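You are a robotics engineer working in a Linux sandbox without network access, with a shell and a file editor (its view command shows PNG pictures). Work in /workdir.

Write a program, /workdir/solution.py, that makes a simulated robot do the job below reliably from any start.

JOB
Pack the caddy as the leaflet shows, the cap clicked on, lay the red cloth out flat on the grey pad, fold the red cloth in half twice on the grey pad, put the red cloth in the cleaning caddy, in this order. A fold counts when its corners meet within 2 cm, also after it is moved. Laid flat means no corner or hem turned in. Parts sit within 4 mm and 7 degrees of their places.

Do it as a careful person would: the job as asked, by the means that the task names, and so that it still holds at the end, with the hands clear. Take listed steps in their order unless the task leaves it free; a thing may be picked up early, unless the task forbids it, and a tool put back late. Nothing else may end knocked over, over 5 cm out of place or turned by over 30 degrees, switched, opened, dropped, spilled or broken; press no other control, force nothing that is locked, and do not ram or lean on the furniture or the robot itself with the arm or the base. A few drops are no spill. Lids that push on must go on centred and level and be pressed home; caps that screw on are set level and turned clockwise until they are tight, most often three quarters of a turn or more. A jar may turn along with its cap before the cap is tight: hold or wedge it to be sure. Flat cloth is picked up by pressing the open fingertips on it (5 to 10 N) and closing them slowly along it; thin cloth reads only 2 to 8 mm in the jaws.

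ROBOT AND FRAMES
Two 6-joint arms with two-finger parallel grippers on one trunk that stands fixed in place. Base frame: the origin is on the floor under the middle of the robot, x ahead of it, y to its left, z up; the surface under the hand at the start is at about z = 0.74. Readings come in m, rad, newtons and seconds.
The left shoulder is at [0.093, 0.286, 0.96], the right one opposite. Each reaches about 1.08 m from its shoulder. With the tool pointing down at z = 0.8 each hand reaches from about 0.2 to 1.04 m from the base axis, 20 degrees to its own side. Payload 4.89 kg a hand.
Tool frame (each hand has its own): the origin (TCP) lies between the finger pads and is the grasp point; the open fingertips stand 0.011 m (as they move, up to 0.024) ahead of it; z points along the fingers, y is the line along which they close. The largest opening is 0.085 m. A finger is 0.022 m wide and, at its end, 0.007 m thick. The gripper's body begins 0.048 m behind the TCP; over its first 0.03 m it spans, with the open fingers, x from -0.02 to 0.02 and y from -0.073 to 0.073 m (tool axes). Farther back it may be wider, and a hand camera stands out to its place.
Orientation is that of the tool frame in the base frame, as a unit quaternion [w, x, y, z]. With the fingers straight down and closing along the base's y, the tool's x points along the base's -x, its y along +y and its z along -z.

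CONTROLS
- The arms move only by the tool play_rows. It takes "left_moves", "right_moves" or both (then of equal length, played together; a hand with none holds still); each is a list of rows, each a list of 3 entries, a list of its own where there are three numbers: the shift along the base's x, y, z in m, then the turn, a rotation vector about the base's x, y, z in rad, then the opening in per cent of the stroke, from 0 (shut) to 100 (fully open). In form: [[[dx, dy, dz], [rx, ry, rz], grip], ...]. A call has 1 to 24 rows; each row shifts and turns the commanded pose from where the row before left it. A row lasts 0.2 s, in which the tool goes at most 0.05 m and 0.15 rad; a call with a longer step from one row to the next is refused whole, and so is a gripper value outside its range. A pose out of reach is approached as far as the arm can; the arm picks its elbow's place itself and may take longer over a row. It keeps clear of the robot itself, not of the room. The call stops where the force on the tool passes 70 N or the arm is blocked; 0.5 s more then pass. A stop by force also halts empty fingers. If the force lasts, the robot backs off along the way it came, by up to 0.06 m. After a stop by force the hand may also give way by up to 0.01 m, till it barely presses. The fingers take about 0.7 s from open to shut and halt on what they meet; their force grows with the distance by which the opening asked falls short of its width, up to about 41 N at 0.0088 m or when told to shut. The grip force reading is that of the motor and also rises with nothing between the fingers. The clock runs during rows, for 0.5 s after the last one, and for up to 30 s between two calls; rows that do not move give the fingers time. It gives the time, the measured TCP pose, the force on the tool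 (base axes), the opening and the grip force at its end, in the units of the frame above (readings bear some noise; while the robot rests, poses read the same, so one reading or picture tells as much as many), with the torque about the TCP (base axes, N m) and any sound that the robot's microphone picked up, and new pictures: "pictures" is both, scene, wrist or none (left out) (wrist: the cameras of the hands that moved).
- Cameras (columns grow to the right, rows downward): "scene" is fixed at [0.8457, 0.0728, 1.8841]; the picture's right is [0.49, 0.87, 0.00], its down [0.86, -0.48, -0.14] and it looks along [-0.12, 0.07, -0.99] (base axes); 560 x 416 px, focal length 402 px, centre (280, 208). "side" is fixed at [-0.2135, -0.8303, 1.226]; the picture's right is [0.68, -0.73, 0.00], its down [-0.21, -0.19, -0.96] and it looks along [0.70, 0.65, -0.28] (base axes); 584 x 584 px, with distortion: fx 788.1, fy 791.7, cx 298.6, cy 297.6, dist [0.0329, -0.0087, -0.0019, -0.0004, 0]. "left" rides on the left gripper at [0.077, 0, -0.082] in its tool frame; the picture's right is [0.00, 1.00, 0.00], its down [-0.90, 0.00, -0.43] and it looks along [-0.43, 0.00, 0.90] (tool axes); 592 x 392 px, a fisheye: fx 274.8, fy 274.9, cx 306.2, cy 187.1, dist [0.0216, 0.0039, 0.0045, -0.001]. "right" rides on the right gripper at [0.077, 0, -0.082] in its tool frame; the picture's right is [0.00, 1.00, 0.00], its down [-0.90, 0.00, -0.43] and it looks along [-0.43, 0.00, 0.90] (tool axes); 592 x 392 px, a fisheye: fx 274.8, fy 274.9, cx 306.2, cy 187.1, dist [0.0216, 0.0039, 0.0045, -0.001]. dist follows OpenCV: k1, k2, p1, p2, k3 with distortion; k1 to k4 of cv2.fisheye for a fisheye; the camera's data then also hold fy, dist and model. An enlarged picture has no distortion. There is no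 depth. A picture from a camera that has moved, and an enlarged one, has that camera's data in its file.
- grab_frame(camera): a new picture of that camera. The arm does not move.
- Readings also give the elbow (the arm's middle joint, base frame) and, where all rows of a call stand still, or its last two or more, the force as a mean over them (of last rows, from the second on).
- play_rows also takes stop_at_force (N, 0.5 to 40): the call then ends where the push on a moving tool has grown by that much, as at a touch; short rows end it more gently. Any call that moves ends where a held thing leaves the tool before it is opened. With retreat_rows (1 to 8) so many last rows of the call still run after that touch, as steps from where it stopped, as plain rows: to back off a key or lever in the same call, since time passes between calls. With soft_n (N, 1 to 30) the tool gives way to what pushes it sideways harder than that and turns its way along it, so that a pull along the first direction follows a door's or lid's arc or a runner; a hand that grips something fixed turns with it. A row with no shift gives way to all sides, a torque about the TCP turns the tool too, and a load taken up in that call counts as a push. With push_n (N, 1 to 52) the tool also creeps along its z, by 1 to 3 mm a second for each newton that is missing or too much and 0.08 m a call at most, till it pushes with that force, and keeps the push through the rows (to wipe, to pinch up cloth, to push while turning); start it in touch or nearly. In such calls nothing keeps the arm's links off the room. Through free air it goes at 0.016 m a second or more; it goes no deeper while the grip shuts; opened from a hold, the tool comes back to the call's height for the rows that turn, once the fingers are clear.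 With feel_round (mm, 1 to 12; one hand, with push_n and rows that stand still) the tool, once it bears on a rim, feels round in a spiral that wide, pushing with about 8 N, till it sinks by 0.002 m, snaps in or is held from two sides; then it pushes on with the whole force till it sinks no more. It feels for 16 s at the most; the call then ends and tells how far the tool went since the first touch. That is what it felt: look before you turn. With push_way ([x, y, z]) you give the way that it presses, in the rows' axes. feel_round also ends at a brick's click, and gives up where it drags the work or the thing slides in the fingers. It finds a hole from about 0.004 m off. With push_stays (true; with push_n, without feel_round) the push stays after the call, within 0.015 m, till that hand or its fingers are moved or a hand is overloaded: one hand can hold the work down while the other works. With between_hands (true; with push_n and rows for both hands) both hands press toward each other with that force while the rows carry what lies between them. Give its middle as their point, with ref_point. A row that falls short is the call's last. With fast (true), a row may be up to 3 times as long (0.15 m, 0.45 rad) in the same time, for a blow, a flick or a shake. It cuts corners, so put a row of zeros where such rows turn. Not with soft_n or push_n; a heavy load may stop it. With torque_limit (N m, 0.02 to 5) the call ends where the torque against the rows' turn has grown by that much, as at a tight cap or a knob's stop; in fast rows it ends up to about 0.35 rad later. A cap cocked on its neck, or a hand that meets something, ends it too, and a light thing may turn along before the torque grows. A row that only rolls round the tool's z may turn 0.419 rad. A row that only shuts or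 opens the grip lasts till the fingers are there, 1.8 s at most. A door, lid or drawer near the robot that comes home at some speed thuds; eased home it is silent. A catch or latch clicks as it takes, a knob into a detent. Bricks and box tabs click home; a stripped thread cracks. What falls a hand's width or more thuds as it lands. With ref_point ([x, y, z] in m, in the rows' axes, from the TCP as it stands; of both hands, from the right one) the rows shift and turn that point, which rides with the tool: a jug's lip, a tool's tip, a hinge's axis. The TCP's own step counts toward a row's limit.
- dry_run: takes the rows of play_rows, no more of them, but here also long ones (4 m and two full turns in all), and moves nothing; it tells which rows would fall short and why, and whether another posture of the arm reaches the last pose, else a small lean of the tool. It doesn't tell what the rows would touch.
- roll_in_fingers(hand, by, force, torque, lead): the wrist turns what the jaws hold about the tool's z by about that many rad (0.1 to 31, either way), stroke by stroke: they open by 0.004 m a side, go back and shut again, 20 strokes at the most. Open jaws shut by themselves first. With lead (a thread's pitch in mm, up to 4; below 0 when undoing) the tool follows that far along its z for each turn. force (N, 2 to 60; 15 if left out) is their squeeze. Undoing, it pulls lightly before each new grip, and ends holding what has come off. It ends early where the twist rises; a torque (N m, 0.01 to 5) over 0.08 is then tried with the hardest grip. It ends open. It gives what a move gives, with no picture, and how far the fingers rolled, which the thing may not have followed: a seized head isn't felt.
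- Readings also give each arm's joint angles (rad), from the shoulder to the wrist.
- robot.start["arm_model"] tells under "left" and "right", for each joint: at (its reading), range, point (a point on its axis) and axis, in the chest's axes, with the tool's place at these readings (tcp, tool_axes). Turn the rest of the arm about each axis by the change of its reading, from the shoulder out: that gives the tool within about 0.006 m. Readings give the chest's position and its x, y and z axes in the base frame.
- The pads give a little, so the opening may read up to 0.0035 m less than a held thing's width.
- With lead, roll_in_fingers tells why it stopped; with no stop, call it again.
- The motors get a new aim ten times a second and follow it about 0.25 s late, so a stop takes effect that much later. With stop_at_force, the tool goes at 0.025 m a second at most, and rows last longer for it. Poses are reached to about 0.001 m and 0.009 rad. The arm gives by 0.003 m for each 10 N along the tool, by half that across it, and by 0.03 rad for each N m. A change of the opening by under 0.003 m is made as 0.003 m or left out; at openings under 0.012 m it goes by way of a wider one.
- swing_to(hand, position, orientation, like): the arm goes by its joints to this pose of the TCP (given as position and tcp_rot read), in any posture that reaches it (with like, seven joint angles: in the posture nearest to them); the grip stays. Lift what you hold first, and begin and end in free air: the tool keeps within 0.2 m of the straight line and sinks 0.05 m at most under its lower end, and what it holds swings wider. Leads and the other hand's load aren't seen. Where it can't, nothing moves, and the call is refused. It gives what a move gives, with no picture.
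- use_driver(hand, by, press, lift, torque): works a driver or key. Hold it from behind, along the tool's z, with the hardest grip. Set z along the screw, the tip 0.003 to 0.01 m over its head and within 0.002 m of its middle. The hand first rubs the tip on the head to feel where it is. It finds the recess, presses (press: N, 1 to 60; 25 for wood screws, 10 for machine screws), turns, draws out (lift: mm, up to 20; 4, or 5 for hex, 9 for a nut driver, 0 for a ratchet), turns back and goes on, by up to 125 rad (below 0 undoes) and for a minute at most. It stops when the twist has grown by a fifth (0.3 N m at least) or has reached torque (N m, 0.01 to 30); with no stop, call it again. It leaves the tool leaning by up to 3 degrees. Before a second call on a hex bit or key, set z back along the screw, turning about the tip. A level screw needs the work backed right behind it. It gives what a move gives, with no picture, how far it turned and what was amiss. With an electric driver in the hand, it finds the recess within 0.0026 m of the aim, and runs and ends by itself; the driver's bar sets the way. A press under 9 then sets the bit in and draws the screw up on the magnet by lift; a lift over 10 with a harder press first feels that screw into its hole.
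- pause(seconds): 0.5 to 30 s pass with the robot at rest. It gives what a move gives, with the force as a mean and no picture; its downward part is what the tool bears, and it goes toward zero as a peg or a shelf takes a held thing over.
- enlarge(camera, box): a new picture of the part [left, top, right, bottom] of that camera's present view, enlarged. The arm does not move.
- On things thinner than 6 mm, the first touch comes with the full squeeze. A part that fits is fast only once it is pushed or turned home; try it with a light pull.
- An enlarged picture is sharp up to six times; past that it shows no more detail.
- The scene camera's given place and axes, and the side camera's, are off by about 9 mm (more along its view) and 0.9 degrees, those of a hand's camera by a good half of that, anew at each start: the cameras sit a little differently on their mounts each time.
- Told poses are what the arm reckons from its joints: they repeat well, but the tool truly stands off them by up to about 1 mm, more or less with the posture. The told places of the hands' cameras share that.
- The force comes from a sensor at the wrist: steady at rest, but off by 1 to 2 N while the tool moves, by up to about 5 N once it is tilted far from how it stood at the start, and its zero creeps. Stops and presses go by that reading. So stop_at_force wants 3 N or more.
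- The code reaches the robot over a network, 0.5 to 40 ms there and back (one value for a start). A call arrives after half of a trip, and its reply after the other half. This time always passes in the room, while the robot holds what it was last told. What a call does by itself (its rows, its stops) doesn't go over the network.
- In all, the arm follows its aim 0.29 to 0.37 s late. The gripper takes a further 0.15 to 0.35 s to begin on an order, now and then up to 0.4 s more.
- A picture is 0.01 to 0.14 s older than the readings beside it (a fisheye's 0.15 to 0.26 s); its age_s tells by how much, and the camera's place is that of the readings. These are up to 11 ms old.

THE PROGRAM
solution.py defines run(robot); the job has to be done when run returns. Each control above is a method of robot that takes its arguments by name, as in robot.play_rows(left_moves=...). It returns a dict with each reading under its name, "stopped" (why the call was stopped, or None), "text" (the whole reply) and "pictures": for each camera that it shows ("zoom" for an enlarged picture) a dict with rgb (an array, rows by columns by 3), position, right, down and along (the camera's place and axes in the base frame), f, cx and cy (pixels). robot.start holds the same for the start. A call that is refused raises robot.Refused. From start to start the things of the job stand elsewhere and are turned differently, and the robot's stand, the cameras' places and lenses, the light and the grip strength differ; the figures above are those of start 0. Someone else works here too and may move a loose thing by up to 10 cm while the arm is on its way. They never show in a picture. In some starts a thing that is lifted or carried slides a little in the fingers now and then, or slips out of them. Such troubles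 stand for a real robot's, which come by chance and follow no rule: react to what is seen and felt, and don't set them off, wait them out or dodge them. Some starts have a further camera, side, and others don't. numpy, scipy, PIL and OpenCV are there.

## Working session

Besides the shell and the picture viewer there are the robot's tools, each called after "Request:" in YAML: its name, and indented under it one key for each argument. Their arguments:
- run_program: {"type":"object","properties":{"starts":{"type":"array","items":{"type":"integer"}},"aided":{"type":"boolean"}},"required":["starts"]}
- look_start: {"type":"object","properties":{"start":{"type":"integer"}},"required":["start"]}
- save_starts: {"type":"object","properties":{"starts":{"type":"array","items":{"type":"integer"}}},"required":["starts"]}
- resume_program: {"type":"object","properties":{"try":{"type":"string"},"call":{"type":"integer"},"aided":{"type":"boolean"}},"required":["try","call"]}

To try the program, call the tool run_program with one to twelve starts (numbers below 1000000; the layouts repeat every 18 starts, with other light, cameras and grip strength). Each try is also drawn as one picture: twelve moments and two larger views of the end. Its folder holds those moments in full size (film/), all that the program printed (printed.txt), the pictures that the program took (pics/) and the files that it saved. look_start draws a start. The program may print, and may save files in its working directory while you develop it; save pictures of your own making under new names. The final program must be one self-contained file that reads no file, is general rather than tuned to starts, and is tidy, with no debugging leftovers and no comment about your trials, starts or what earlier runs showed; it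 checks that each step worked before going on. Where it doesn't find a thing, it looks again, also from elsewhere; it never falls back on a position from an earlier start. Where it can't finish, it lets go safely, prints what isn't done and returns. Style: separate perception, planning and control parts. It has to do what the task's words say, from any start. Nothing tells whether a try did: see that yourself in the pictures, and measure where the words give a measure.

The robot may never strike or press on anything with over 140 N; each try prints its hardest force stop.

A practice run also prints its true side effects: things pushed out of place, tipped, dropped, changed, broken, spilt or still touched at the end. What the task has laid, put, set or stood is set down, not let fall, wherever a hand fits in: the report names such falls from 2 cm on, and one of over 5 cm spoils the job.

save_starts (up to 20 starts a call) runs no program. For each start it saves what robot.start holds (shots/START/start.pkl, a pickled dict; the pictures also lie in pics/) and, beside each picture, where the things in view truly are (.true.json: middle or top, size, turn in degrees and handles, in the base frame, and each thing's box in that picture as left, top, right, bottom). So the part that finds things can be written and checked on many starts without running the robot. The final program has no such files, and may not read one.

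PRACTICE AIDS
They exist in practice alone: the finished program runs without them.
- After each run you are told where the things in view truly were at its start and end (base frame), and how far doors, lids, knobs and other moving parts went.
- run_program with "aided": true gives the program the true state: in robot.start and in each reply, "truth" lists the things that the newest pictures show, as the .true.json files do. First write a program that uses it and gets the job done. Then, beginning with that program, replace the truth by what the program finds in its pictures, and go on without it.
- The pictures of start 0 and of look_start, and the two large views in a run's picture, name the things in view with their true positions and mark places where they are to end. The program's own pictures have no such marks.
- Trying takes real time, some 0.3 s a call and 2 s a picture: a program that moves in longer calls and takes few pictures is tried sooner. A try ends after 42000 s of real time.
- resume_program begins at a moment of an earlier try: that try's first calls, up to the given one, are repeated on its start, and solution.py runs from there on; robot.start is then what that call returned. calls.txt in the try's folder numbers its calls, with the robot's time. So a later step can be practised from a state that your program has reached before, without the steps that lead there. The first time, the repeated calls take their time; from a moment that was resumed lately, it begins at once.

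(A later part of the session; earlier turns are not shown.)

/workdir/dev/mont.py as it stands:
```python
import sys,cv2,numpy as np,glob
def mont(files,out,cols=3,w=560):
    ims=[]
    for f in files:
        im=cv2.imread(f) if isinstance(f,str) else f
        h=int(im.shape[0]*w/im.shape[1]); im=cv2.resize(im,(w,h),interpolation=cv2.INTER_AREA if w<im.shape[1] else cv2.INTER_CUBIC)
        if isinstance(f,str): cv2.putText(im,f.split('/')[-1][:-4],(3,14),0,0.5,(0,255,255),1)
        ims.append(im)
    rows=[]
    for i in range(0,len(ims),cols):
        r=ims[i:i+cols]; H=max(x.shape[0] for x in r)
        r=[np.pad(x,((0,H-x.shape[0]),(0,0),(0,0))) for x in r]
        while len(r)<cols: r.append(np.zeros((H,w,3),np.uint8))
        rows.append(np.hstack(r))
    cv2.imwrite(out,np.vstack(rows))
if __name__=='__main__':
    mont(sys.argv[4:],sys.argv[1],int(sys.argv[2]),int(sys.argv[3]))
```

```bash
cd /workdir/dev; cat src/50_kin.py src/25_edges.py src/20_camera.py
```

```text
# ======================================================================================
# Planning: what the arms reach and what they would touch
# ======================================================================================

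def finger_reach(gap):
    """How far the fingertips stand ahead of the TCP at this opening."""
    return 0.024 - 0.013 * (min(gap, STROKE) / STROKE) ** 2.4


@functools.lru_cache(maxsize=64)
def hand_balls(gap):
    """Balls (x, y, z, radius) that fill the gripper and its camera, in tool axes."""
    tip, side = finger_reach(gap), gap / 2
    balls = [(0.0, 0.0, z, 0.041) for z in (-0.095, -0.13, -0.17, -0.21, -0.25)]
    balls += [(0.084, 0.0, -0.095, 0.024), (0.055, 0.0, -0.11, 0.014), (-0.04, 0.0, -0.085, 0.02),
              (0.0, 0.0, -0.068, 0.022)]
    for y in (1, -1):
        for x in (0.006, -0.006):
            balls += [(x, y * (side + 0.004), tip - back, 0.005) for back in (0.005, 0.014)]
        balls += [(0.0, y * (side + 0.007), tip - 0.03, 0.012),
                  (0.0, y * (side + 0.014), tip - 0.05, 0.017),
                  (0.0, y * (0.034 + side * 0.5), -0.055, 0.02),
                  (0.0, y * 0.048, -0.08, 0.022)]
    return np.array(balls)


def placed_balls(tool, gap):
    balls = hand_balls(round(gap, 3))
    return np.column_stack([tool.apply(balls[:, :3]), balls[:, 3]])


def ball_gap(a, b):
    """The least free distance between two sets of balls."""
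    if not len(a) or not len(b):
        return 1.0
    return float((cdist(a[:, :3], b[:, :3]) - a[:, 3:] - b[:, 3]).min())


class ArmModel:
    """Closed-form posture of one arm for a tool pose, with the elbow up."""

    def __init__(self, model, chest):
        point, axis = np.array(model["point"]), np.array(model["axis"])
        across = unit(axis[1])
        in_plane = np.eye(3) - np.outer(across, across)
        self.base = chest + point[0]
        self.offset = (point[5] - point[0]) @ across
        self.upper = np.linalg.norm(in_plane @ (point[3] - point[1]))
        self.fore = np.linalg.norm(in_plane @ (point[4] - point[3]))
        self.link = abs((point[6] - point[5]) @ unit(axis[5]))
        self.hand = abs((np.array(model["tcp"]) - point[5]) @ unit(axis[6]))
        self.roll_limit = model["range"][6][1]

    def wrist(self, pose):
        """The wrist's place, its link's direction, the axis across the arm, the forearm's end."""
        ax, ay, az = pose.R[:, 2]
        wrist = pose.p - self.hand * pose.R[:, 2] - self.base
        radius = max(math.hypot(wrist[0], wrist[1]), abs(self.offset) + 1e-3)
        swing = bearing(wrist) - math.asin(self.offset / radius)
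        cx, cy = -math.sin(swing), math.cos(swing)
        link = np.array([-az * cy, az * cx, ax * cy - ay * cx])
        across = np.array([cx, cy, 0.0])
        return wrist, link, across, wrist - self.link * unit(link) - self.offset * across

    def posture(self, pose):
        """Spare length of the arm (m), roll of the wrist, its bend off the singular pose."""
        _, link, _, joint = self.wrist(pose)
        roll = math.atan2(link @ pose.R[:, 1], -link @ pose.R[:, 0])
        return self.upper + self.fore - np.linalg.norm(joint), roll, np.linalg.norm(link)

    def roll(self, pose):
        return self.posture(pose)[1]

    def reaches(self, pose, spare=0.012):
        left, roll, bend = self.posture(pose)
        return spare < left < 0.55 and abs(roll) < self.roll_limit - 0.05 and bend > 0.35

    def balls(self, pose, gap):
        """Balls that fill the hand, the wrist and the arm."""
        wrist, link, across, joint = self.wrist(pose)
        link = unit(link)
        span = min(np.linalg.norm(joint), self.upper + self.fore - 1e-6)
        along = (span ** 2 + self.upper ** 2 - self.fore ** 2) / (2 * span)
        elbow = unit(joint) * along + np.cross(unit(joint), across) * math.sqrt(
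            max(self.upper ** 2 - along ** 2, 0.0))
        inward = self.offset * across
        bend = wrist - self.link * link
        links = ((wrist, bend - 0.02 * link, 0.042, 4), (bend, joint - 0.15 * inward, 0.042, 5),
                 (joint, elbow, 0.045, 9), (elbow, elbow + inward * 1.1, 0.062, 4),
                 (elbow + inward, inward, 0.06, 7))
        parts = [np.column_stack([np.linspace(a, b, n) + self.base, np.full(n, r)])
                 for a, b, r, n in links]
        return np.vstack([placed_balls(pose, gap)] + parts)

    def rolled(self, point, along, roll):
        """The pose at this point, with the fingers along this direction and the wrist at this roll."""
        link = unit(self.wrist(Pose(point, np.column_stack([along] * 3)))[1])
        x = -math.cos(roll) * link - math.sin(roll) * np.cross(along, link)
        return Pose(point, np.column_stack([x, np.cross(along, x), along]))

    def drawn_in(self, pose, least=0.0):
        """The pose, shifted toward the arm's base by that much or as far as it takes to reach it."""
        spare, roll, _ = self.posture(pose)
        if spare > 0.006 and not least:
            return pose
        inward = unit(at_height(self.base - pose.p, 0.0))
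        for shift in np.arange(least, 0.5, 0.01):
            near = self.rolled(pose.p + shift * inward, pose.R[:, 2], roll)
            if self.posture(near)[0] > 0.006:
                break
        return near

    def outward(self, point):
        """The heading in which the hand points when the arm stretches to this point."""
        away = np.asarray(point)[:2] - self.base[:2]
        return bearing(away) - 0.5 * math.asin(self.offset / np.linalg.norm(away))

    def easy_pose(self, point, yaw=None, least=0.0, spare=0.02):
        """The most upright pose at this point that the arm reaches."""
        yaw = self.outward(point) if yaw is None else yaw
        for lean in np.arange(least, 1.45, 0.03):
            pose = Pose(point, tool_axes(yaw, lean))
            if self.reaches(pose, spare):
                return pose
        return None
# ======================================================================================
# Perception: fitting models to the edges in pictures
# ======================================================================================

EDGE_DOUBT = 0.001
NOT_GREEN = (0.45, -1.0, 0.55)
BRIGHT = (0.4, 0.35, 0.25)
WOODEN = (1.0, -0.6, -0.4)
BLUISH = (-0.5, -0.5, 1.0)
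YELLOWISH = (0.7, 0.3, -1.0)
REDDISH = (1.0, -0.8, -0.2)
WHITISH = (0.7, -0.2, 0.5)


class Edges:
    """Points on a model's edges, the way out across each, and the tint that falls off there."""

    def __init__(self, points=(), along=(), outward=(), tint=BRIGHT):
        self.points = np.reshape(points, (-1, 3))
        self.along, self.outward, self.tint = (
            np.broadcast_to(np.reshape(a, (-1, 3)), self.points.shape) if len(self.points)
            else self.points for a in (along, outward, tint))

    def __add__(self, other):
        return Edges(*(np.vstack([getattr(self, k), getattr(other, k)])
                       for k in ("points", "along", "outward", "tint")))

    def only(self, keep):
        return Edges(self.points[keep], self.along[keep], self.outward[keep], self.tint[keep])

    @staticmethod
    def line(a, b, outward, tint, spacing=0.004, trim=0.002):
        a, b = np.array(a, float), np.array(b, float)
        way = unit(b - a)
        count = max(2, int(np.linalg.norm(b - a) / spacing))
        return Edges(np.linspace(a + trim * way, b - trim * way, count), way, outward, tint)

    @staticmethod
    def ring(centre, radius, tint, count=36, inward=False):
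        angles = np.arange(count) * 2 * math.pi / count
        radial = np.column_stack([np.cos(angles), np.sin(angles), np.zeros(count)])
        return Edges(centre + radius * radial, np.cross(UP, radial),
                     -radial if inward else radial, tint)

    @staticmethod
    def frame(centre, size, tint, spacing=0.004, inward=False):
        """The four sides of a level rectangle."""
        edges = Edges()
        for outward in np.array([[1.0, 0, 0], [0, 1.0, 0], [-1.0, 0, 0], [0, -1.0, 0]]):
            half = np.append(size, 0.0) / 2
            middle, side = centre + outward * half, np.cross(UP, outward) * half
            edges += Edges.line(middle - side, middle + side, -outward if inward else outward,
                                tint, spacing)
        return edges


class Matches:
    """Where a model's edge points were found in one view."""

    def __init__(self, view, pose, edges, reach):
        self.view = view
        pixel = view.pixel_size(pose.p)
        span = int(np.clip(reach / pixel, 3, 60))
        edges = edges.only(view.shows(pose.apply(edges.points), 4))
        self.tried = len(edges.points)
        self.points, self.found, self.normals = np.zeros((0, 3)), np.zeros((0, 2)), np.zeros((0, 2))
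        self.pixel = pixel
        if not self.tried:
            return
        px = view.project(pose.apply(edges.points))
        along = view.project(pose.apply(edges.points + 1e-4 * edges.along)) - px
        out = view.project(pose.apply(edges.points + 1e-4 * edges.outward)) - px
        along /= np.linalg.norm(along, axis=1, keepdims=True) + 1e-12
        normals = np.column_stack([along[:, 1], -along[:, 0]])
        normals *= np.sign((normals * out).sum(1))[:, None]
        steps = np.arange(-span - 3, span + 4)
        line = px[:, None] + steps[None, :, None] * normals[:, None]
        profile = sum(view.sample(line + s * along[:, None]) for s in (-2, -1, 0, 1, 2)) / 5
        tint = (profile * edges.tint[:, None]).sum(-1)
        fall = -ndimage.gaussian_filter1d(tint, 1.2, axis=1, order=1)
        favour = 1 - 0.4 * (steps / (span + 3)) ** 2
        best = np.argmax((fall * favour)[:, 3:-3], axis=1) + 3
        rows = np.arange(len(best))
        before, peak, after = (fall[rows, best + k] for k in (-1, 0, 1))
        level = profile.mean(-1)[rows, best] + 8
        good = (peak >= before) & (peak >= after) & (peak > 0.012 * level)
        offset = steps[best] + 0.5 * (before - after) / np.minimum(before - 2 * peak + after, -1e-6)
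        self.points = edges.points[good]
        self.found = (px + offset[:, None] * normals)[good]
        self.normals = normals[good]

    def misses(self, pose, eye=None):
        """How far (m) each point of the model at this pose lies from its edge in the picture."""
        eye = eye or self.view.pose
        px = self.view.lens.pixels((pose.apply(self.points) - eye.p) @ eye.R)
        return ((px - self.found) * self.normals).sum(1) * self.pixel


def solve(misses, doubt, start, scale):
    """Gauss-Newton steps on the misses (m), which count less beyond scale; x is 0 within doubt."""
    x = np.array(start, float)
    for _ in range(4):
        r = misses(x)
        J = np.column_stack([(misses(x + 1e-5 * e) - r) / 1e-5 for e in np.eye(len(x))])
        step = np.zeros(len(x))
        for _ in range(5):
            weight = 1 / (1 + ((r + J @ step) / scale) ** 2) ** 2 / EDGE_DOUBT ** 2
            step = np.linalg.solve(J.T @ (J * weight[:, None]) + np.diag(doubt ** -2.0),
                                   -J.T @ (weight * r) - x / doubt ** 2)
        x += step
        if np.abs(step).max() < 5e-5:
            break
    return x


def fit_pose(model, pose, views, doubt, reaches):
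    """Moves the model onto its edges, within doubt (m and rad, along and about the base's axes).

    Returns the pose and the share of the edge points in view that then fit."""
    doubt = np.array(doubt, float)
    free = np.flatnonzero(doubt)
    embed = np.eye(6)[:, free]
    x = np.zeros(len(free))

    def placed(change):
        return pose.nudged(embed @ change)

    matches = []
    for reach in reaches:
        now = placed(x)
        matches = [Matches(v, now, model.edges(now.inverse().apply(v.pose.p)), reach) for v in views]
        if sum(len(m.points) for m in matches) < 8:
            return now, 0.0
        x = solve(lambda c: np.concatenate([m.misses(placed(c)) for m in matches]),
                  doubt[free], x, 0.5 * reach)
    fitting = sum((np.abs(m.misses(placed(x))) < 0.0004 + 0.6 * m.pixel).sum() for m in matches)
    return placed(x), fitting / sum(m.tried for m in matches)
# ======================================================================================
# Perception: cameras and colours
# ======================================================================================

TABLE_COLOUR = np.array([0.775, 1.0, 0.865], np.float32)


def colour_gains(rgb):
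    """Channel gains that take a camera's colour cast out, judged by the green table."""
    pixels = cv2.blur(rgb, (5, 5)).reshape(-1, 3).astype(float) + 1
    green = pixels[(pixels[:, 1] > 1.13 * pixels[:, 0]) & (pixels[:, 1] > 1.04 * pixels[:, 2])
                   & (pixels[:, 1] > 25)]
    if len(green) < 500:
        return np.ones(3, np.float32)
    return (TABLE_COLOUR / np.median(green / green[:, 1:2], axis=0)).astype(np.float32)


class Lens:
    """Maps between pixels and rays in the camera's own axes."""

    def __init__(self, picture):
        self.f = np.array([picture["f"], picture.get("fy", picture["f"])], float)
        self.centre = np.array([picture["cx"], picture["cy"]], float) - 0.5
        self.fisheye = picture.get("model") == "fisheye"
        self.dist = np.asarray(picture.get("dist", np.zeros(5)), float)
        self.size = np.array(picture["rgb"].shape[1::-1])

    def pixels(self, local):
        x, y, z = local[..., 0], local[..., 1], local[..., 2]
        k = self.dist
        if self.fisheye:
            r = np.maximum(np.hypot(x, y), 1e-9)
            a = np.arctan2(r, z)
            s = a * a
            scale = a * (1 + s * (k[0] + s * (k[1] + s * (k[2] + s * k[3])))) / r
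            u, v = x * scale, y * scale
        else:
            z = np.maximum(z, 1e-4)
            u, v = x / z, y / z
            if k.any():
                s = np.minimum(u * u + v * v, 1.0)
                radial = 1 + s * (k[0] + s * (k[1] + s * k[4]))
                u, v = (u * radial + 2 * k[2] * u * v + k[3] * (s + 2 * u * u),
                        v * radial + 2 * k[3] * u * v + k[2] * (s + 2 * v * v))
        return np.stack([u, v], -1) * self.f + self.centre

    def rays(self, pixels):
        pixels = np.asarray(pixels, float)
        flat = np.ascontiguousarray(pixels.reshape(-1, 1, 2))
        K = np.array([[self.f[0], 0, self.centre[0]], [0, self.f[1], self.centre[1]], [0, 0, 1]])
        undistort = cv2.fisheye.undistortPoints if self.fisheye else cv2.undistortPoints
        rays = np.column_stack([undistort(flat, K, self.dist)[:, 0], np.ones(len(flat))])
        rays /= np.linalg.norm(rays, axis=1, keepdims=True)
        return rays.reshape(pixels.shape[:-1] + (3,))


def told_pose(picture):
    axes = np.column_stack([picture["right"], picture["down"], picture["along"]])
    return Pose(picture["position"], Rotation.from_matrix(axes).as_matrix())


class Camera:
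    """What is known of one camera: its lens, its colour cast and how it sits on its mount."""

    def __init__(self, name, picture, tool=None):
        self.name = name
        self.lens = Lens(picture)
        self.gains = colour_gains(picture["rgb"])
        self.mount = told_pose(picture) if tool is None else tool.inverse() @ told_pose(picture)
        self.correction = Pose(np.zeros(3))


class View:
    """One picture, with the balls of the arms that may hide things in it."""

    def __init__(self, camera, picture, blockers=None):
        self.camera = camera
        self.lens = Lens(picture)
        self.told = told_pose(picture)
        self.rgb = picture["rgb"].astype(np.float32) * camera.gains
        self.blockers = np.zeros((0, 4)) if blockers is None else blockers
        self.screens = Boxes([])
        self.colours = Colours(cv2.GaussianBlur(self.rgb, (0, 0), 1.0))

    def behind(self, boxes):
        """The same view, in which what these boxes cover counts as hidden."""
        view = copy.copy(self)
        view.screens = Boxes(boxes)
        return view

    @property
    def pose(self):
        return self.told @ self.camera.correction

    def project(self, points):
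        pose = self.pose
        return self.lens.pixels((np.asarray(points, float) - pose.p) @ pose.R)

    def rays(self, pixels):
        return self.lens.rays(pixels) @ self.pose.R.T

    def on_level(self, pixels, z):
        """Where the pixels' rays meet the level plane at height z."""
        rays, eye = self.rays(pixels), self.pose.p
        return eye + rays * ((z - eye[2]) / np.minimum(rays[..., 2], -1e-3))[..., None]

    def pixel_size(self, point):
        return np.linalg.norm(point - self.pose.p) / self.lens.f[0]

    def frames(self, points, margin=2.0):
        px = self.project(points)
        inside = ((px > margin) & (px < self.lens.size - 1 - margin)).all(-1)
        if self.lens.fisheye:
            inside &= np.linalg.norm(px - self.lens.centre, axis=-1) < 1.03 * self.lens.f[0]
        return inside

    def shows(self, points, margin=2.0):
        """Which of the points lie in the picture and are not hidden."""
        points = np.asarray(points, float)
        eye = self.pose.p
        reach = np.linalg.norm(points - eye, axis=1)
        balls = self.blockers[:, :3] - eye
        along = (points - eye) / reach[:, None] @ balls.T
        hit = (((balls ** 2).sum(1) - along ** 2 < self.blockers[:, 3] ** 2)
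               & (along > 0) & (along < reach[:, None]))
        return self.frames(points, margin) & ~hit.any(1) & ~self.screens.hide(eye, points)

    def sample(self, pixels, image=None):
        """The picture's values at a two-dimensional array of pixels."""
        pixels = np.asarray(pixels, np.float32)
        return cv2.remap(self.rgb if image is None else image, pixels[..., 0], pixels[..., 1],
                         cv2.INTER_LINEAR)


class Colours:
    """Masks of the colours that occur, by hue alone where that tells them apart."""

    def __init__(self, rgb):
        logs = np.log(rgb + 2.0)
        red, blue = logs[..., 0] - logs[..., 1], logs[..., 2] - logs[..., 1]
        self.level = rgb.mean(-1)
        self.redness = red
        self.green = (red < -0.15) & (red > -0.5) & (blue < -0.05) & (blue > -0.3)
        self.blue = (blue > 0.12) & (red < -0.35)
        self.yellow = (blue < -0.85) & (red > 0.0)
        self.wood = (red > 0.06) & (red < 0.5) & (blue < -0.22) & (blue > -0.85)
        self.red = (red > 0.6) & (blue > -0.3)
        self.pink = (red > 0.17) & (blue > -0.2)
        self.rosy = (red > 0.1) & (blue > -0.2)
        self.grey = (np.abs(red + 0.01) < 0.13) & (blue > -0.11) & (blue < 0.25)
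        ground = np.median(self.level[self.green]) if self.green.sum() > 50 else self.level.mean()
        self.white = self.grey & (self.level > 1.05 * ground)
        self.dark = self.grey & ~self.white


class Plan:
    """A square grid on a level plane, onto which pictures are laid as seen from above."""

    def __init__(self, centre, size, step):
        counts = np.round(np.broadcast_to(size, 2) / step).astype(int)
        self.step, self.z = step, centre[2]
        self.origin = np.array(centre[:2]) - (counts - 1) * step / 2
        self.cells = np.stack(np.meshgrid(np.arange(counts[0]), np.arange(counts[1])), -1)
        self.points = self.point(self.cells)

    def point(self, cells):
        flat = self.origin + np.asarray(cells, float) * self.step
        return np.concatenate([flat, np.full(flat.shape[:-1] + (1,), self.z)], -1)

    def cell(self, points):
        return (np.asarray(points)[..., :2] - self.origin) / self.step

    def picture(self, view):
        blur = 0.4 * self.step / view.pixel_size(self.points.mean((0, 1)))
        image = cv2.GaussianBlur(view.rgb, (0, 0), blur) if blur > 0.4 else view.rgb
        return view.sample(view.project(self.points), image)

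    def seen(self, view):
        """Mask of the cells that the view shows."""
        coarse = self.points[::6, ::6]
        shown = view.shows(coarse.reshape(-1, 3)).reshape(coarse.shape[:2])
        return np.repeat(np.repeat(shown, 6, 0), 6, 1)[:self.points.shape[0], :self.points.shape[1]]
```

```bash
cd /workdir; ls runs/030_start0 runs/030_start16; grep -E "FOLD|STOWED|CHECKPOINT|PLAN|SHOT|CORNERS|QUAD|SHEET" runs/030_start0/log.txt | cut -c1-330; grep -E "FOLD|STOWED" runs/030_start*/log.txt | cut -c1-200
```

```text
runs/030_start0:
calls.txt
cp_begin.pkl
cp_bottle.pkl
cp_brush.pkl
cp_cap.pkl
cp_eraser.pkl
cp_flat.pkl
cp_fold1.pkl
cp_fold2.pkl
film
film.png
log.txt
pics
printed.txt
sheet01.pkl
sheet01.png
sheet02.pkl
sheet02.png
sheet03.pkl
sheet03.png
sheet04.png
sheet05.pkl
sheet05.png
sheet06.png
sheet07.pkl
sheet07.png
sheet08.pkl
sheet08.png
sheet09.png
sheet10.pkl
sheet10.png
sheet11.pkl
sheet11.png
sheet12.png
sheet13.pkl
sheet13.png
sheet14.pkl
sheet14.png
sheet15.png
sheet16.pkl
sheet16.png
sheet17.pkl
sheet17.png
sheet18.pkl
sheet18.png
sheet19.pkl
sheet19.png
sheet20.pkl
sheet20.png
solution.py
tip18_001_r_open.png
tip18_002_side_up.png
tip19_003_side_ferry.png
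tip19_004_side_stowed.png

runs/030_start16:
calls.txt
cp_begin.pkl
cp_bottle.pkl
cp_brush.pkl
cp_cap.pkl
cp_eraser.pkl
cp_flat.pkl
cp_fold1.pkl
cp_fold2.pkl
film
film.png
log.txt
pics
printed.txt
sheet01.pkl
sheet01.png
sheet02.png
sheet03.pkl
sheet03.png
sheet04.png
sheet05.pkl
sheet05.png
sheet06.pkl
sheet06.png
sheet07.pkl
sheet07.png
sheet08.pkl
sheet08.png
sheet09.pkl
sheet09.png
solution.py
tip07_001_l_open.png
tip07_002_side_up.png
tip08_003_side_ferry.png
tip08_004_side_stowed.png
CHECKPOINT begin t 65.8 pics 12 real 178
CHECKPOINT bottle t 110.2 pics 21 real 317
CHECKPOINT cap t 180.4 pics 34 real 510
CHECKPOINT eraser t 280.8 pics 45 real 805
CHECKPOINT brush t 324.5 pics 53 real 920
SHEET 1  area 0.204 true 0.21 [[757, 362, 745], [829, 303, 746], [745, 141, 745], [738, 300, 745]] hems ['131/92'] t328 real 932
  QUAD [[794, 123], [858, 311], [766, 377], [696, 160]] len [198. 113. 228. 105.] blunt [ 9. 33.  9. 52.] dents [27. 31. 41. 41.] bulge 13
  PLAN cost 1.2 way [0. 0. 0.]  l [0.768 0.301 0.742] yaw 0.07 lean 0.00 draw 0 -> [0.768 0.301 0.742] swing 0.00 lean 0.00
SHEET 2  area 0.267 true 0.28 [[732, 311, 741], [795, 243, 741], [881, 128, 745], [696, 172, 745]] hems ['133/122', '213/81', '98/30'] t366 real 1319
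  QUAD [[888, 126], [800, 351], [701, 285], [708, 98]] len [242. 119. 187. 182.] blunt [ 8. 38. 18. 63.] dents [38. 38. 44. 45.] bulge 14
  PLAN cost 1.2 way [0. 0. 0.]  l [0.854 0.143 0.742] yaw 4.19 lean 0.00 draw 0 -> [0.854 0.143 0.742] swing 0.00 lean 0.00
SHEET 3  area 0.388 true 0.39 [[771, -30, 745], [828, 128, 745], [745, 280, 761], [839, 67, 768]] hems ['239/174', '152/86'] t401 real 1555
  QUAD [[844, 141], [723, 312], [665, 117], [758, -65]] len [209. 204. 204. 223.] blunt [ 1.  2. 23. 10.] dents [ 6. 21. 21. 16.] bulge 26
  PLAN cost 3.2 way [-1.  0. -0.] FLIP l [0.72  0.275 0.746] yaw -1.15 lean 0.00 draw 4 -> [0.64  0.137 0.746] swing -0.60 lean 0.00 r [0.82  0.141 0.746] yaw 2.94 lean 0.27 draw -15 -> [ 0.646 -0.031  0.746] swing -0.60 lean 0.00
SHEET 5  area 0.605 true 0.61 [[902, 15, 745], [788, 148, 749], [637, 144, 777], [649, -85, 745]] hems ['241/239', '282/222', '231/222', '79/73'] t453 real 1958
  QUAD [[917, -1], [764, 186], [612, 146], [637, -113]] len [242. 157. 260. 301.] blunt [20.  6.  2. 17.] dents [16. 31. 11. 16.] bulge 20
  PLAN cost 0.0 way [-1.  0. -0.] FLIP l [0.747 0.151 0.746] yaw -0.84 lean 0.00 draw -0 -> [0.559 0.134 0.746] swing -0.71 lean 0.00 r [0.86  0.018 0.746] yaw 2.22 lean 0.00 draw 1 -> [ 0.558 -0.04   0.746] swing -0.71 lean 0.00
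SHEET 7  area 0.501 true 0.56 [[578, -73, 654], [591, 108, 650], [773, 139, 769], [785, -55, 756]] hems ['217/202', '235/200', '183/167', '104/84'] t508 real 2378
  QUAD [[797, -68], [781, 156], [597, 164], [597, -72]] len [224. 184. 236. 200.] blunt [14.  5.  2.  0.] dents [10. 12.  1. 10.] bulge 6
SHEET 8  area 0.792 true 0.79 [[628, -98, 748], [636, 80, 745], [903, 98, 759], [915, -95, 756]] hems ['287/279', '241/237', '227/218', '224/208'] t535 real 2506
  QUAD [[926, -108], [928, 125], [637, 139], [626, -99]] len [233. 291. 238. 300.] blunt [13.  7.  2.  1.] dents [ 9. 17.  2.  9.] bulge 5
  PLAN cost 0.0 way [-1.  0. -0.]  l [ 0.658 -0.069  0.746] yaw -0.04 lean 0.00 draw 0 -> [0.56  0.137 0.746] swing -1.54 lean 0.00 r [ 0.882 -0.078  0.746] yaw -0.06 lean 0.00 draw -0 -> [ 0.558 -0.088  0.746] swing -1.54 lean 0.00
SHEET 10  area 0.665 true 0.73 [[594, 159, 669], [748, 152, 745], [807, -132, 745], [576, -123, 675]] hems ['294/274', '210/188', '183/171', '304/160'] t592 real 2843
  QUAD [[819, -135], [772, 158], [597, 159], [597, -136]] len [296. 175. 295. 222.] blunt [13.  1.  0.  2.] dents [10.  1.  1.  9.] bulge 6
SHEET 11  area 0.935 true 0.93 [[674, 191, 748], [902, 145, 745], [915, -145, 745], [634, -93, 755]] hems ['285/276', '282/275', '267/264', '308/172'] t620 real 2945
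  QUAD [[914, -150], [931, 145], [675, 191], [624, -103]] len [295. 261. 298. 294.] blunt [ 4.  1.  1. 11.] dents [9. 1. 8. 9.] bulge 7
  PLAN cost 0.0 way [-1.  0. -0.]  l [0.699 0.157 0.746] yaw 4.56 lean 0.00 draw -0 -> [0.559 0.137 0.746] swing 0.17 lean 0.00 r [ 0.66  -0.062  0.746] yaw 4.52 lean 0.00 draw -0 -> [ 0.558 -0.086  0.746] swing 0.17 lean 0.00
SHEET 13  area 0.724 true 0.77 [[592, 160, 668], [796, 145, 745], [806, -134, 745], [577, -121, 674]] hems ['295/275', '278/274', '208/188', '201/187'] t676 real 3203
  QUAD [[810, -136], [813, 160], [597, 161], [597, -134]] len [296. 216. 295. 213.] blunt [ 6. 14.  0.  2.] dents [10. 10.  1.  4.] bulge 2
SHEET 14  area 1.006 true 0.99 [[627, 158, 749], [909, 147, 745], [924, -131, 745], [638, -126, 755]] hems ['286/280', '284/275', '279/273', '274/273'] t705 real 3279
  QUAD [[928, -135], [924, 161], [627, 161], [631, -137]] len [295. 297. 298. 297.] blunt [ 5. 13.  1. 10.] dents [9. 9. 9. 9.] bulge 2
  PLAN cost 0.0 way [-1.  0. -0.]  l [0.878 0.131 0.746] yaw 3.16 lean 0.00 draw -0 -> [0.559 0.136 0.746] swing 1.57 lean 0.00 r [0.657 0.13  0.746] yaw 0.04 lean 0.00 draw -1 -> [ 0.56  -0.086  0.746] swing 1.57 lean 0.00
SHEET 16  area 0.720 true 0.77 [[592, -113, 669], [600, 159, 678], [805, 181, 745], [803, -105, 755]] hems ['291/274', '300/274', '202/189', '208/187'] t764 real 3541
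  QUAD [[813, -111], [810, 184], [597, 176], [597, -115]] len [295. 213. 292. 216.] blunt [11.  6.  1.  1.] dents [7. 4. 0. 7.] bulge 2
SHEET 17  area 1.011 true 0.99 [[630, -134, 745], [629, 156, 745], [924, 160, 745], [919, -126, 755]] hems ['295/283', '287/277', '295/273', '300/273'] t794 real 3629
  QUAD [[927, -134], [927, 163], [629, 159], [629, -137]] len [297. 298. 295. 298.] blunt [9. 6. 3. 2.] dents [6. 4. 2. 6.] bulge 2
CHECKPOINT flat t 793.8 pics 89 real 3629
  PLAN cost 0.1 way [0. 1. 0.]  l [0.91  0.014 0.746] yaw 0.01 lean 0.18 draw 0 -> [0.913 0.086 0.75 ] swing -0.01 lean 0.09 r [0.646 0.011 0.746] yaw 3.15 lean 0.00 draw 0 -> [0.648 0.087 0.75 ] swing -0.01 lean 0.00
  CORNERS down t836 0.5 [[632, -46, 745], [647, -30, 747], [926, -43, 751], [917, -39, 759]]
SHEET 18  area 0.508 true 0.53 [[632, -45, 745], [647, -30, 747], [926, -42, 751], [917, -39, 759]] hems ['298/279', '301/273', '148/139', '144/120'] t853 real 3891
  QUAD [[926, -48], [929, 100], [628, 100], [631, -49]] len [148. 300. 149. 295.] blunt [5. 2. 2. 2.] dents [5. 1. 1. 6.] bulge 1
FOLD 1 None pairs 01 21 12 279 23 12 30 285 02 294 13 270
CHECKPOINT fold1 t 853.4 pics 92 real 3891
  PLAN cost 5.4 way [-1.  0.  0.]  l [0.779 0.088 0.746] yaw -1.57 lean 0.00 draw 0 -> [0.718 0.087 0.75 ] swing -0.00 lean 0.00 r [ 0.779 -0.019  0.746] yaw -4.71 lean 0.27 draw 0 -> [ 0.718 -0.02   0.75 ] swing -0.00 lean 0.27
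  SHOT up 0.1 [[751, -36, 820], [761, -28, 829], [818, -32, 825], [823, -29, 833]] 0.954 ['l gap 3.3 gf 41', 'r gap 3.9 gf 41']
  CORNERS down t895 0.22 [[744, -42, 754], [756, 7, 755], [807, -63, 749], [800, -56, 758]]
SHEET 19  area 0.240 true 0.25 [[747, -45, 754], [756, 5, 755], [812, -64, 749], [806, -57, 758]] hems ['150/133', '144/123', '144/115', '141/102'] t909 real 4262
  QUAD [[812, -63], [854, 76], [707, 102], [674, -37]] len [145. 149. 143. 141.] blunt [0. 4. 1. 2.] dents [2. 3. 2. 3.] bulge 2
FOLD 2 None pairs 01 51 12 89 23 13 30 60 02 68 13 80
CHECKPOINT fold2 t 908.9 pics 96 real 4262
  PLAN cost 1.3 way [0. 1. 0.]  r [0.722 0.024 0.746] yaw 1.34 lean 0.08 draw -21 -> [ 0.734 -0.272  0.754] swing -1.35 lean 0.25
  SHOT ferry 0.09 [[674, -376, 803], [707, -360, 839], [673, -403, 795], [676, -410, 810]] 0.943 ['l gap 21.9 gf 0', 'r gap 4.5 gf 8']
  CORNERS down t935 0.22 [[666, -335, 751], [703, -333, 759], [668, -386, 750], [676, -385, 760]]
  SHOT stowed 0.24 [[666, -335, 751], [703, -334, 759], [667, -386, 750], [676, -386, 760]] 0.769 ['l gap 21.9 gf 0', 'r gap 42.0 gf 0']
SHEET 20  area 0.240 true 0.24 [[666, -335, 751], [703, -334, 759], [667, -386, 750], [676, -386, 760]] hems ['278/169', '141/98', '158/92'] t944 real 4526
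  QUAD [[810, -397], [804, -249], [654, -254], [665, -393]] len [148. 150. 139. 145.] blunt [6. 4. 5. 4.] dents [5. 4. 3. 5.] bulge 5
STOWED pairs 01 38 12 64 23 13 30 53 02 51 13 59
runs/030_start0/log.txt:FOLD 1 None pairs 01 21 12 279 23 12 30 285 02 294 13 270
runs/030_start0/log.txt:FOLD 2 None pairs 01 51 12 89 23 13 30 60 02 68 13 80
runs/030_start0/log.txt:STOWED pairs 01 38 12 64 23 13 30 53 02 51 13 59
runs/030_start1/log.txt:FOLD 1 None pairs 01 8 12 291 23 11 30 295 02 299 13 287
runs/030_start1/log.txt:FOLD 2 its outline is ragged pairs 01 15 12 4 23 32 30 42 02 15 13 35
runs/030_start1/log.txt:STOWED pairs 01 63 12 36 23 45 30 48 02 28 13 68
runs/030_start11/log.txt:FOLD 1 None pairs 01 294 12 6 23 293 30 7 02 299 13 288
runs/030_start11/log.txt:FOLD 2 None pairs 01 17 12 9 23 71 30 58 02 13 13 71
runs/030_start11/log.txt:STOWED pairs 01 8 12 20 23 48 30 32 02 16 13 29
runs/030_start14/log.txt:FOLD 1 None pairs 01 6 12 293 23 5 30 294 02 298 13 289
runs/030_start14/log.txt:FOLD 2 None pairs 01 18 12 13 23 21 30 4 02 18 13 21
runs/030_start14/log.txt:STOWED pairs 01 47 12 54 23 30 30 4 02 31 13 44
runs/030_start15/log.txt:FOLD 1 None pairs 01 283 12 14 23 284 30 8 02 291 13 276
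runs/030_start15/log.txt:FOLD 2 its sides measure [164, 145, 140, 152] mm pairs 01 37 12 6 23 42 30 15 02 36 13 45
runs/030_start15/log.txt:STOWED pairs 01 22 12 10 23 36 30 11 02 29 13 30
runs/030_start16/log.txt:FOLD 1 None pairs 01 294 12 5 23 293 30 7 02 298 13 289
runs/030_start16/log.txt:FOLD 2 None pairs 01 47 12 8 23 8 30 49 02 51 13 5
runs/030_start16/log.txt:STOWED pairs 01 12 12 21 23 12 30 23 02 19 13 28
runs/030_start2/log.txt:FOLD 1 None pairs 01 283 12 17 23 294 30 3 02 297 13 280
runs/030_start2/log.txt:FOLD 2 None pairs 01 36 12 27 23 14 30 22 02 33 13 29
runs/030_start4/log.txt:FOLD 1 its outline is ragged pairs 01 296 12 9 23 279 30 20 02 292 13 283
```

```bash
cd /workdir; ls runs | tail -60 | tr '\n' ' '; cat runs/030_start0/printed.txt; head -5 runs/030_start0/calls.txt; wc -l runs/030_start*/calls.txt; nproc; free -g
```

```text
009_start2 009_start3 010_start0 010_start10 010_start11 010_start12 010_start13 010_start3 010_start4 010_start5 010_start6 010_start7 010_start8 010_start9 011_start13 012_start13 013_start12 013_start13 013_start3 013_start4 013_start8 013_start9 014_start13 015_start13 016_start13 017_start13 018_start13 019_start13 020_start13 021_start13 022_start13 023_start13 024_start13 025_start13 026_start0 026_start10 026_start3 026_start4 026_start5 026_start8 027_start0 027_start10 027_start3 027_start4 027_start5 027_start8 028_start5 029_start5 030_start0 030_start1 030_start11 030_start12 030_start14 030_start15 030_start16 030_start17 030_start2 030_start4 030_start6 030_start7 The job is done.
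1 2.4 s play_rows
2 3.4 s pause
3 3.4 s grab_frame
4 6.8 s play_rows
5 7.8 s pause
   456 runs/030_start0/calls.txt
   343 runs/030_start1/calls.txt
   375 runs/030_start11/calls.txt
   809 runs/030_start12/calls.txt
   443 runs/030_start14/calls.txt
   459 runs/030_start15/calls.txt
   329 runs/030_start16/calls.txt
   780 runs/030_start17/calls.txt
   505 runs/030_start2/calls.txt
   507 runs/030_start4/calls.txt
   755 runs/030_start6/calls.txt
   536 runs/030_start7/calls.txt
  6297 total
2
               total        used        free      shared  buff/cache   available
Mem:               3           0           3           0           0           3
Swap:              0           0           0
```

```bash
cd /workdir; python3 dev/mont.py v/a.png 4 400 runs/030_start0/tip18_002_side_up.png runs/030_start16/tip07_002_side_up.png runs/030_start14/tip*_side_up.png runs/030_start11/tip*_side_up.png runs/030_start0/tip18_001_r_open.png runs/030_start16/tip07_001_l_open.png runs/030_start14/tip*open.png runs/030_start11/tip*open.png runs/030_start0/tip19_003_side_ferry.png runs/030_start16/tip08_003_side_ferry.png runs/030_start0/sheet19.png runs/030_start16/sheet08.png
```

```text
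(no output)
```

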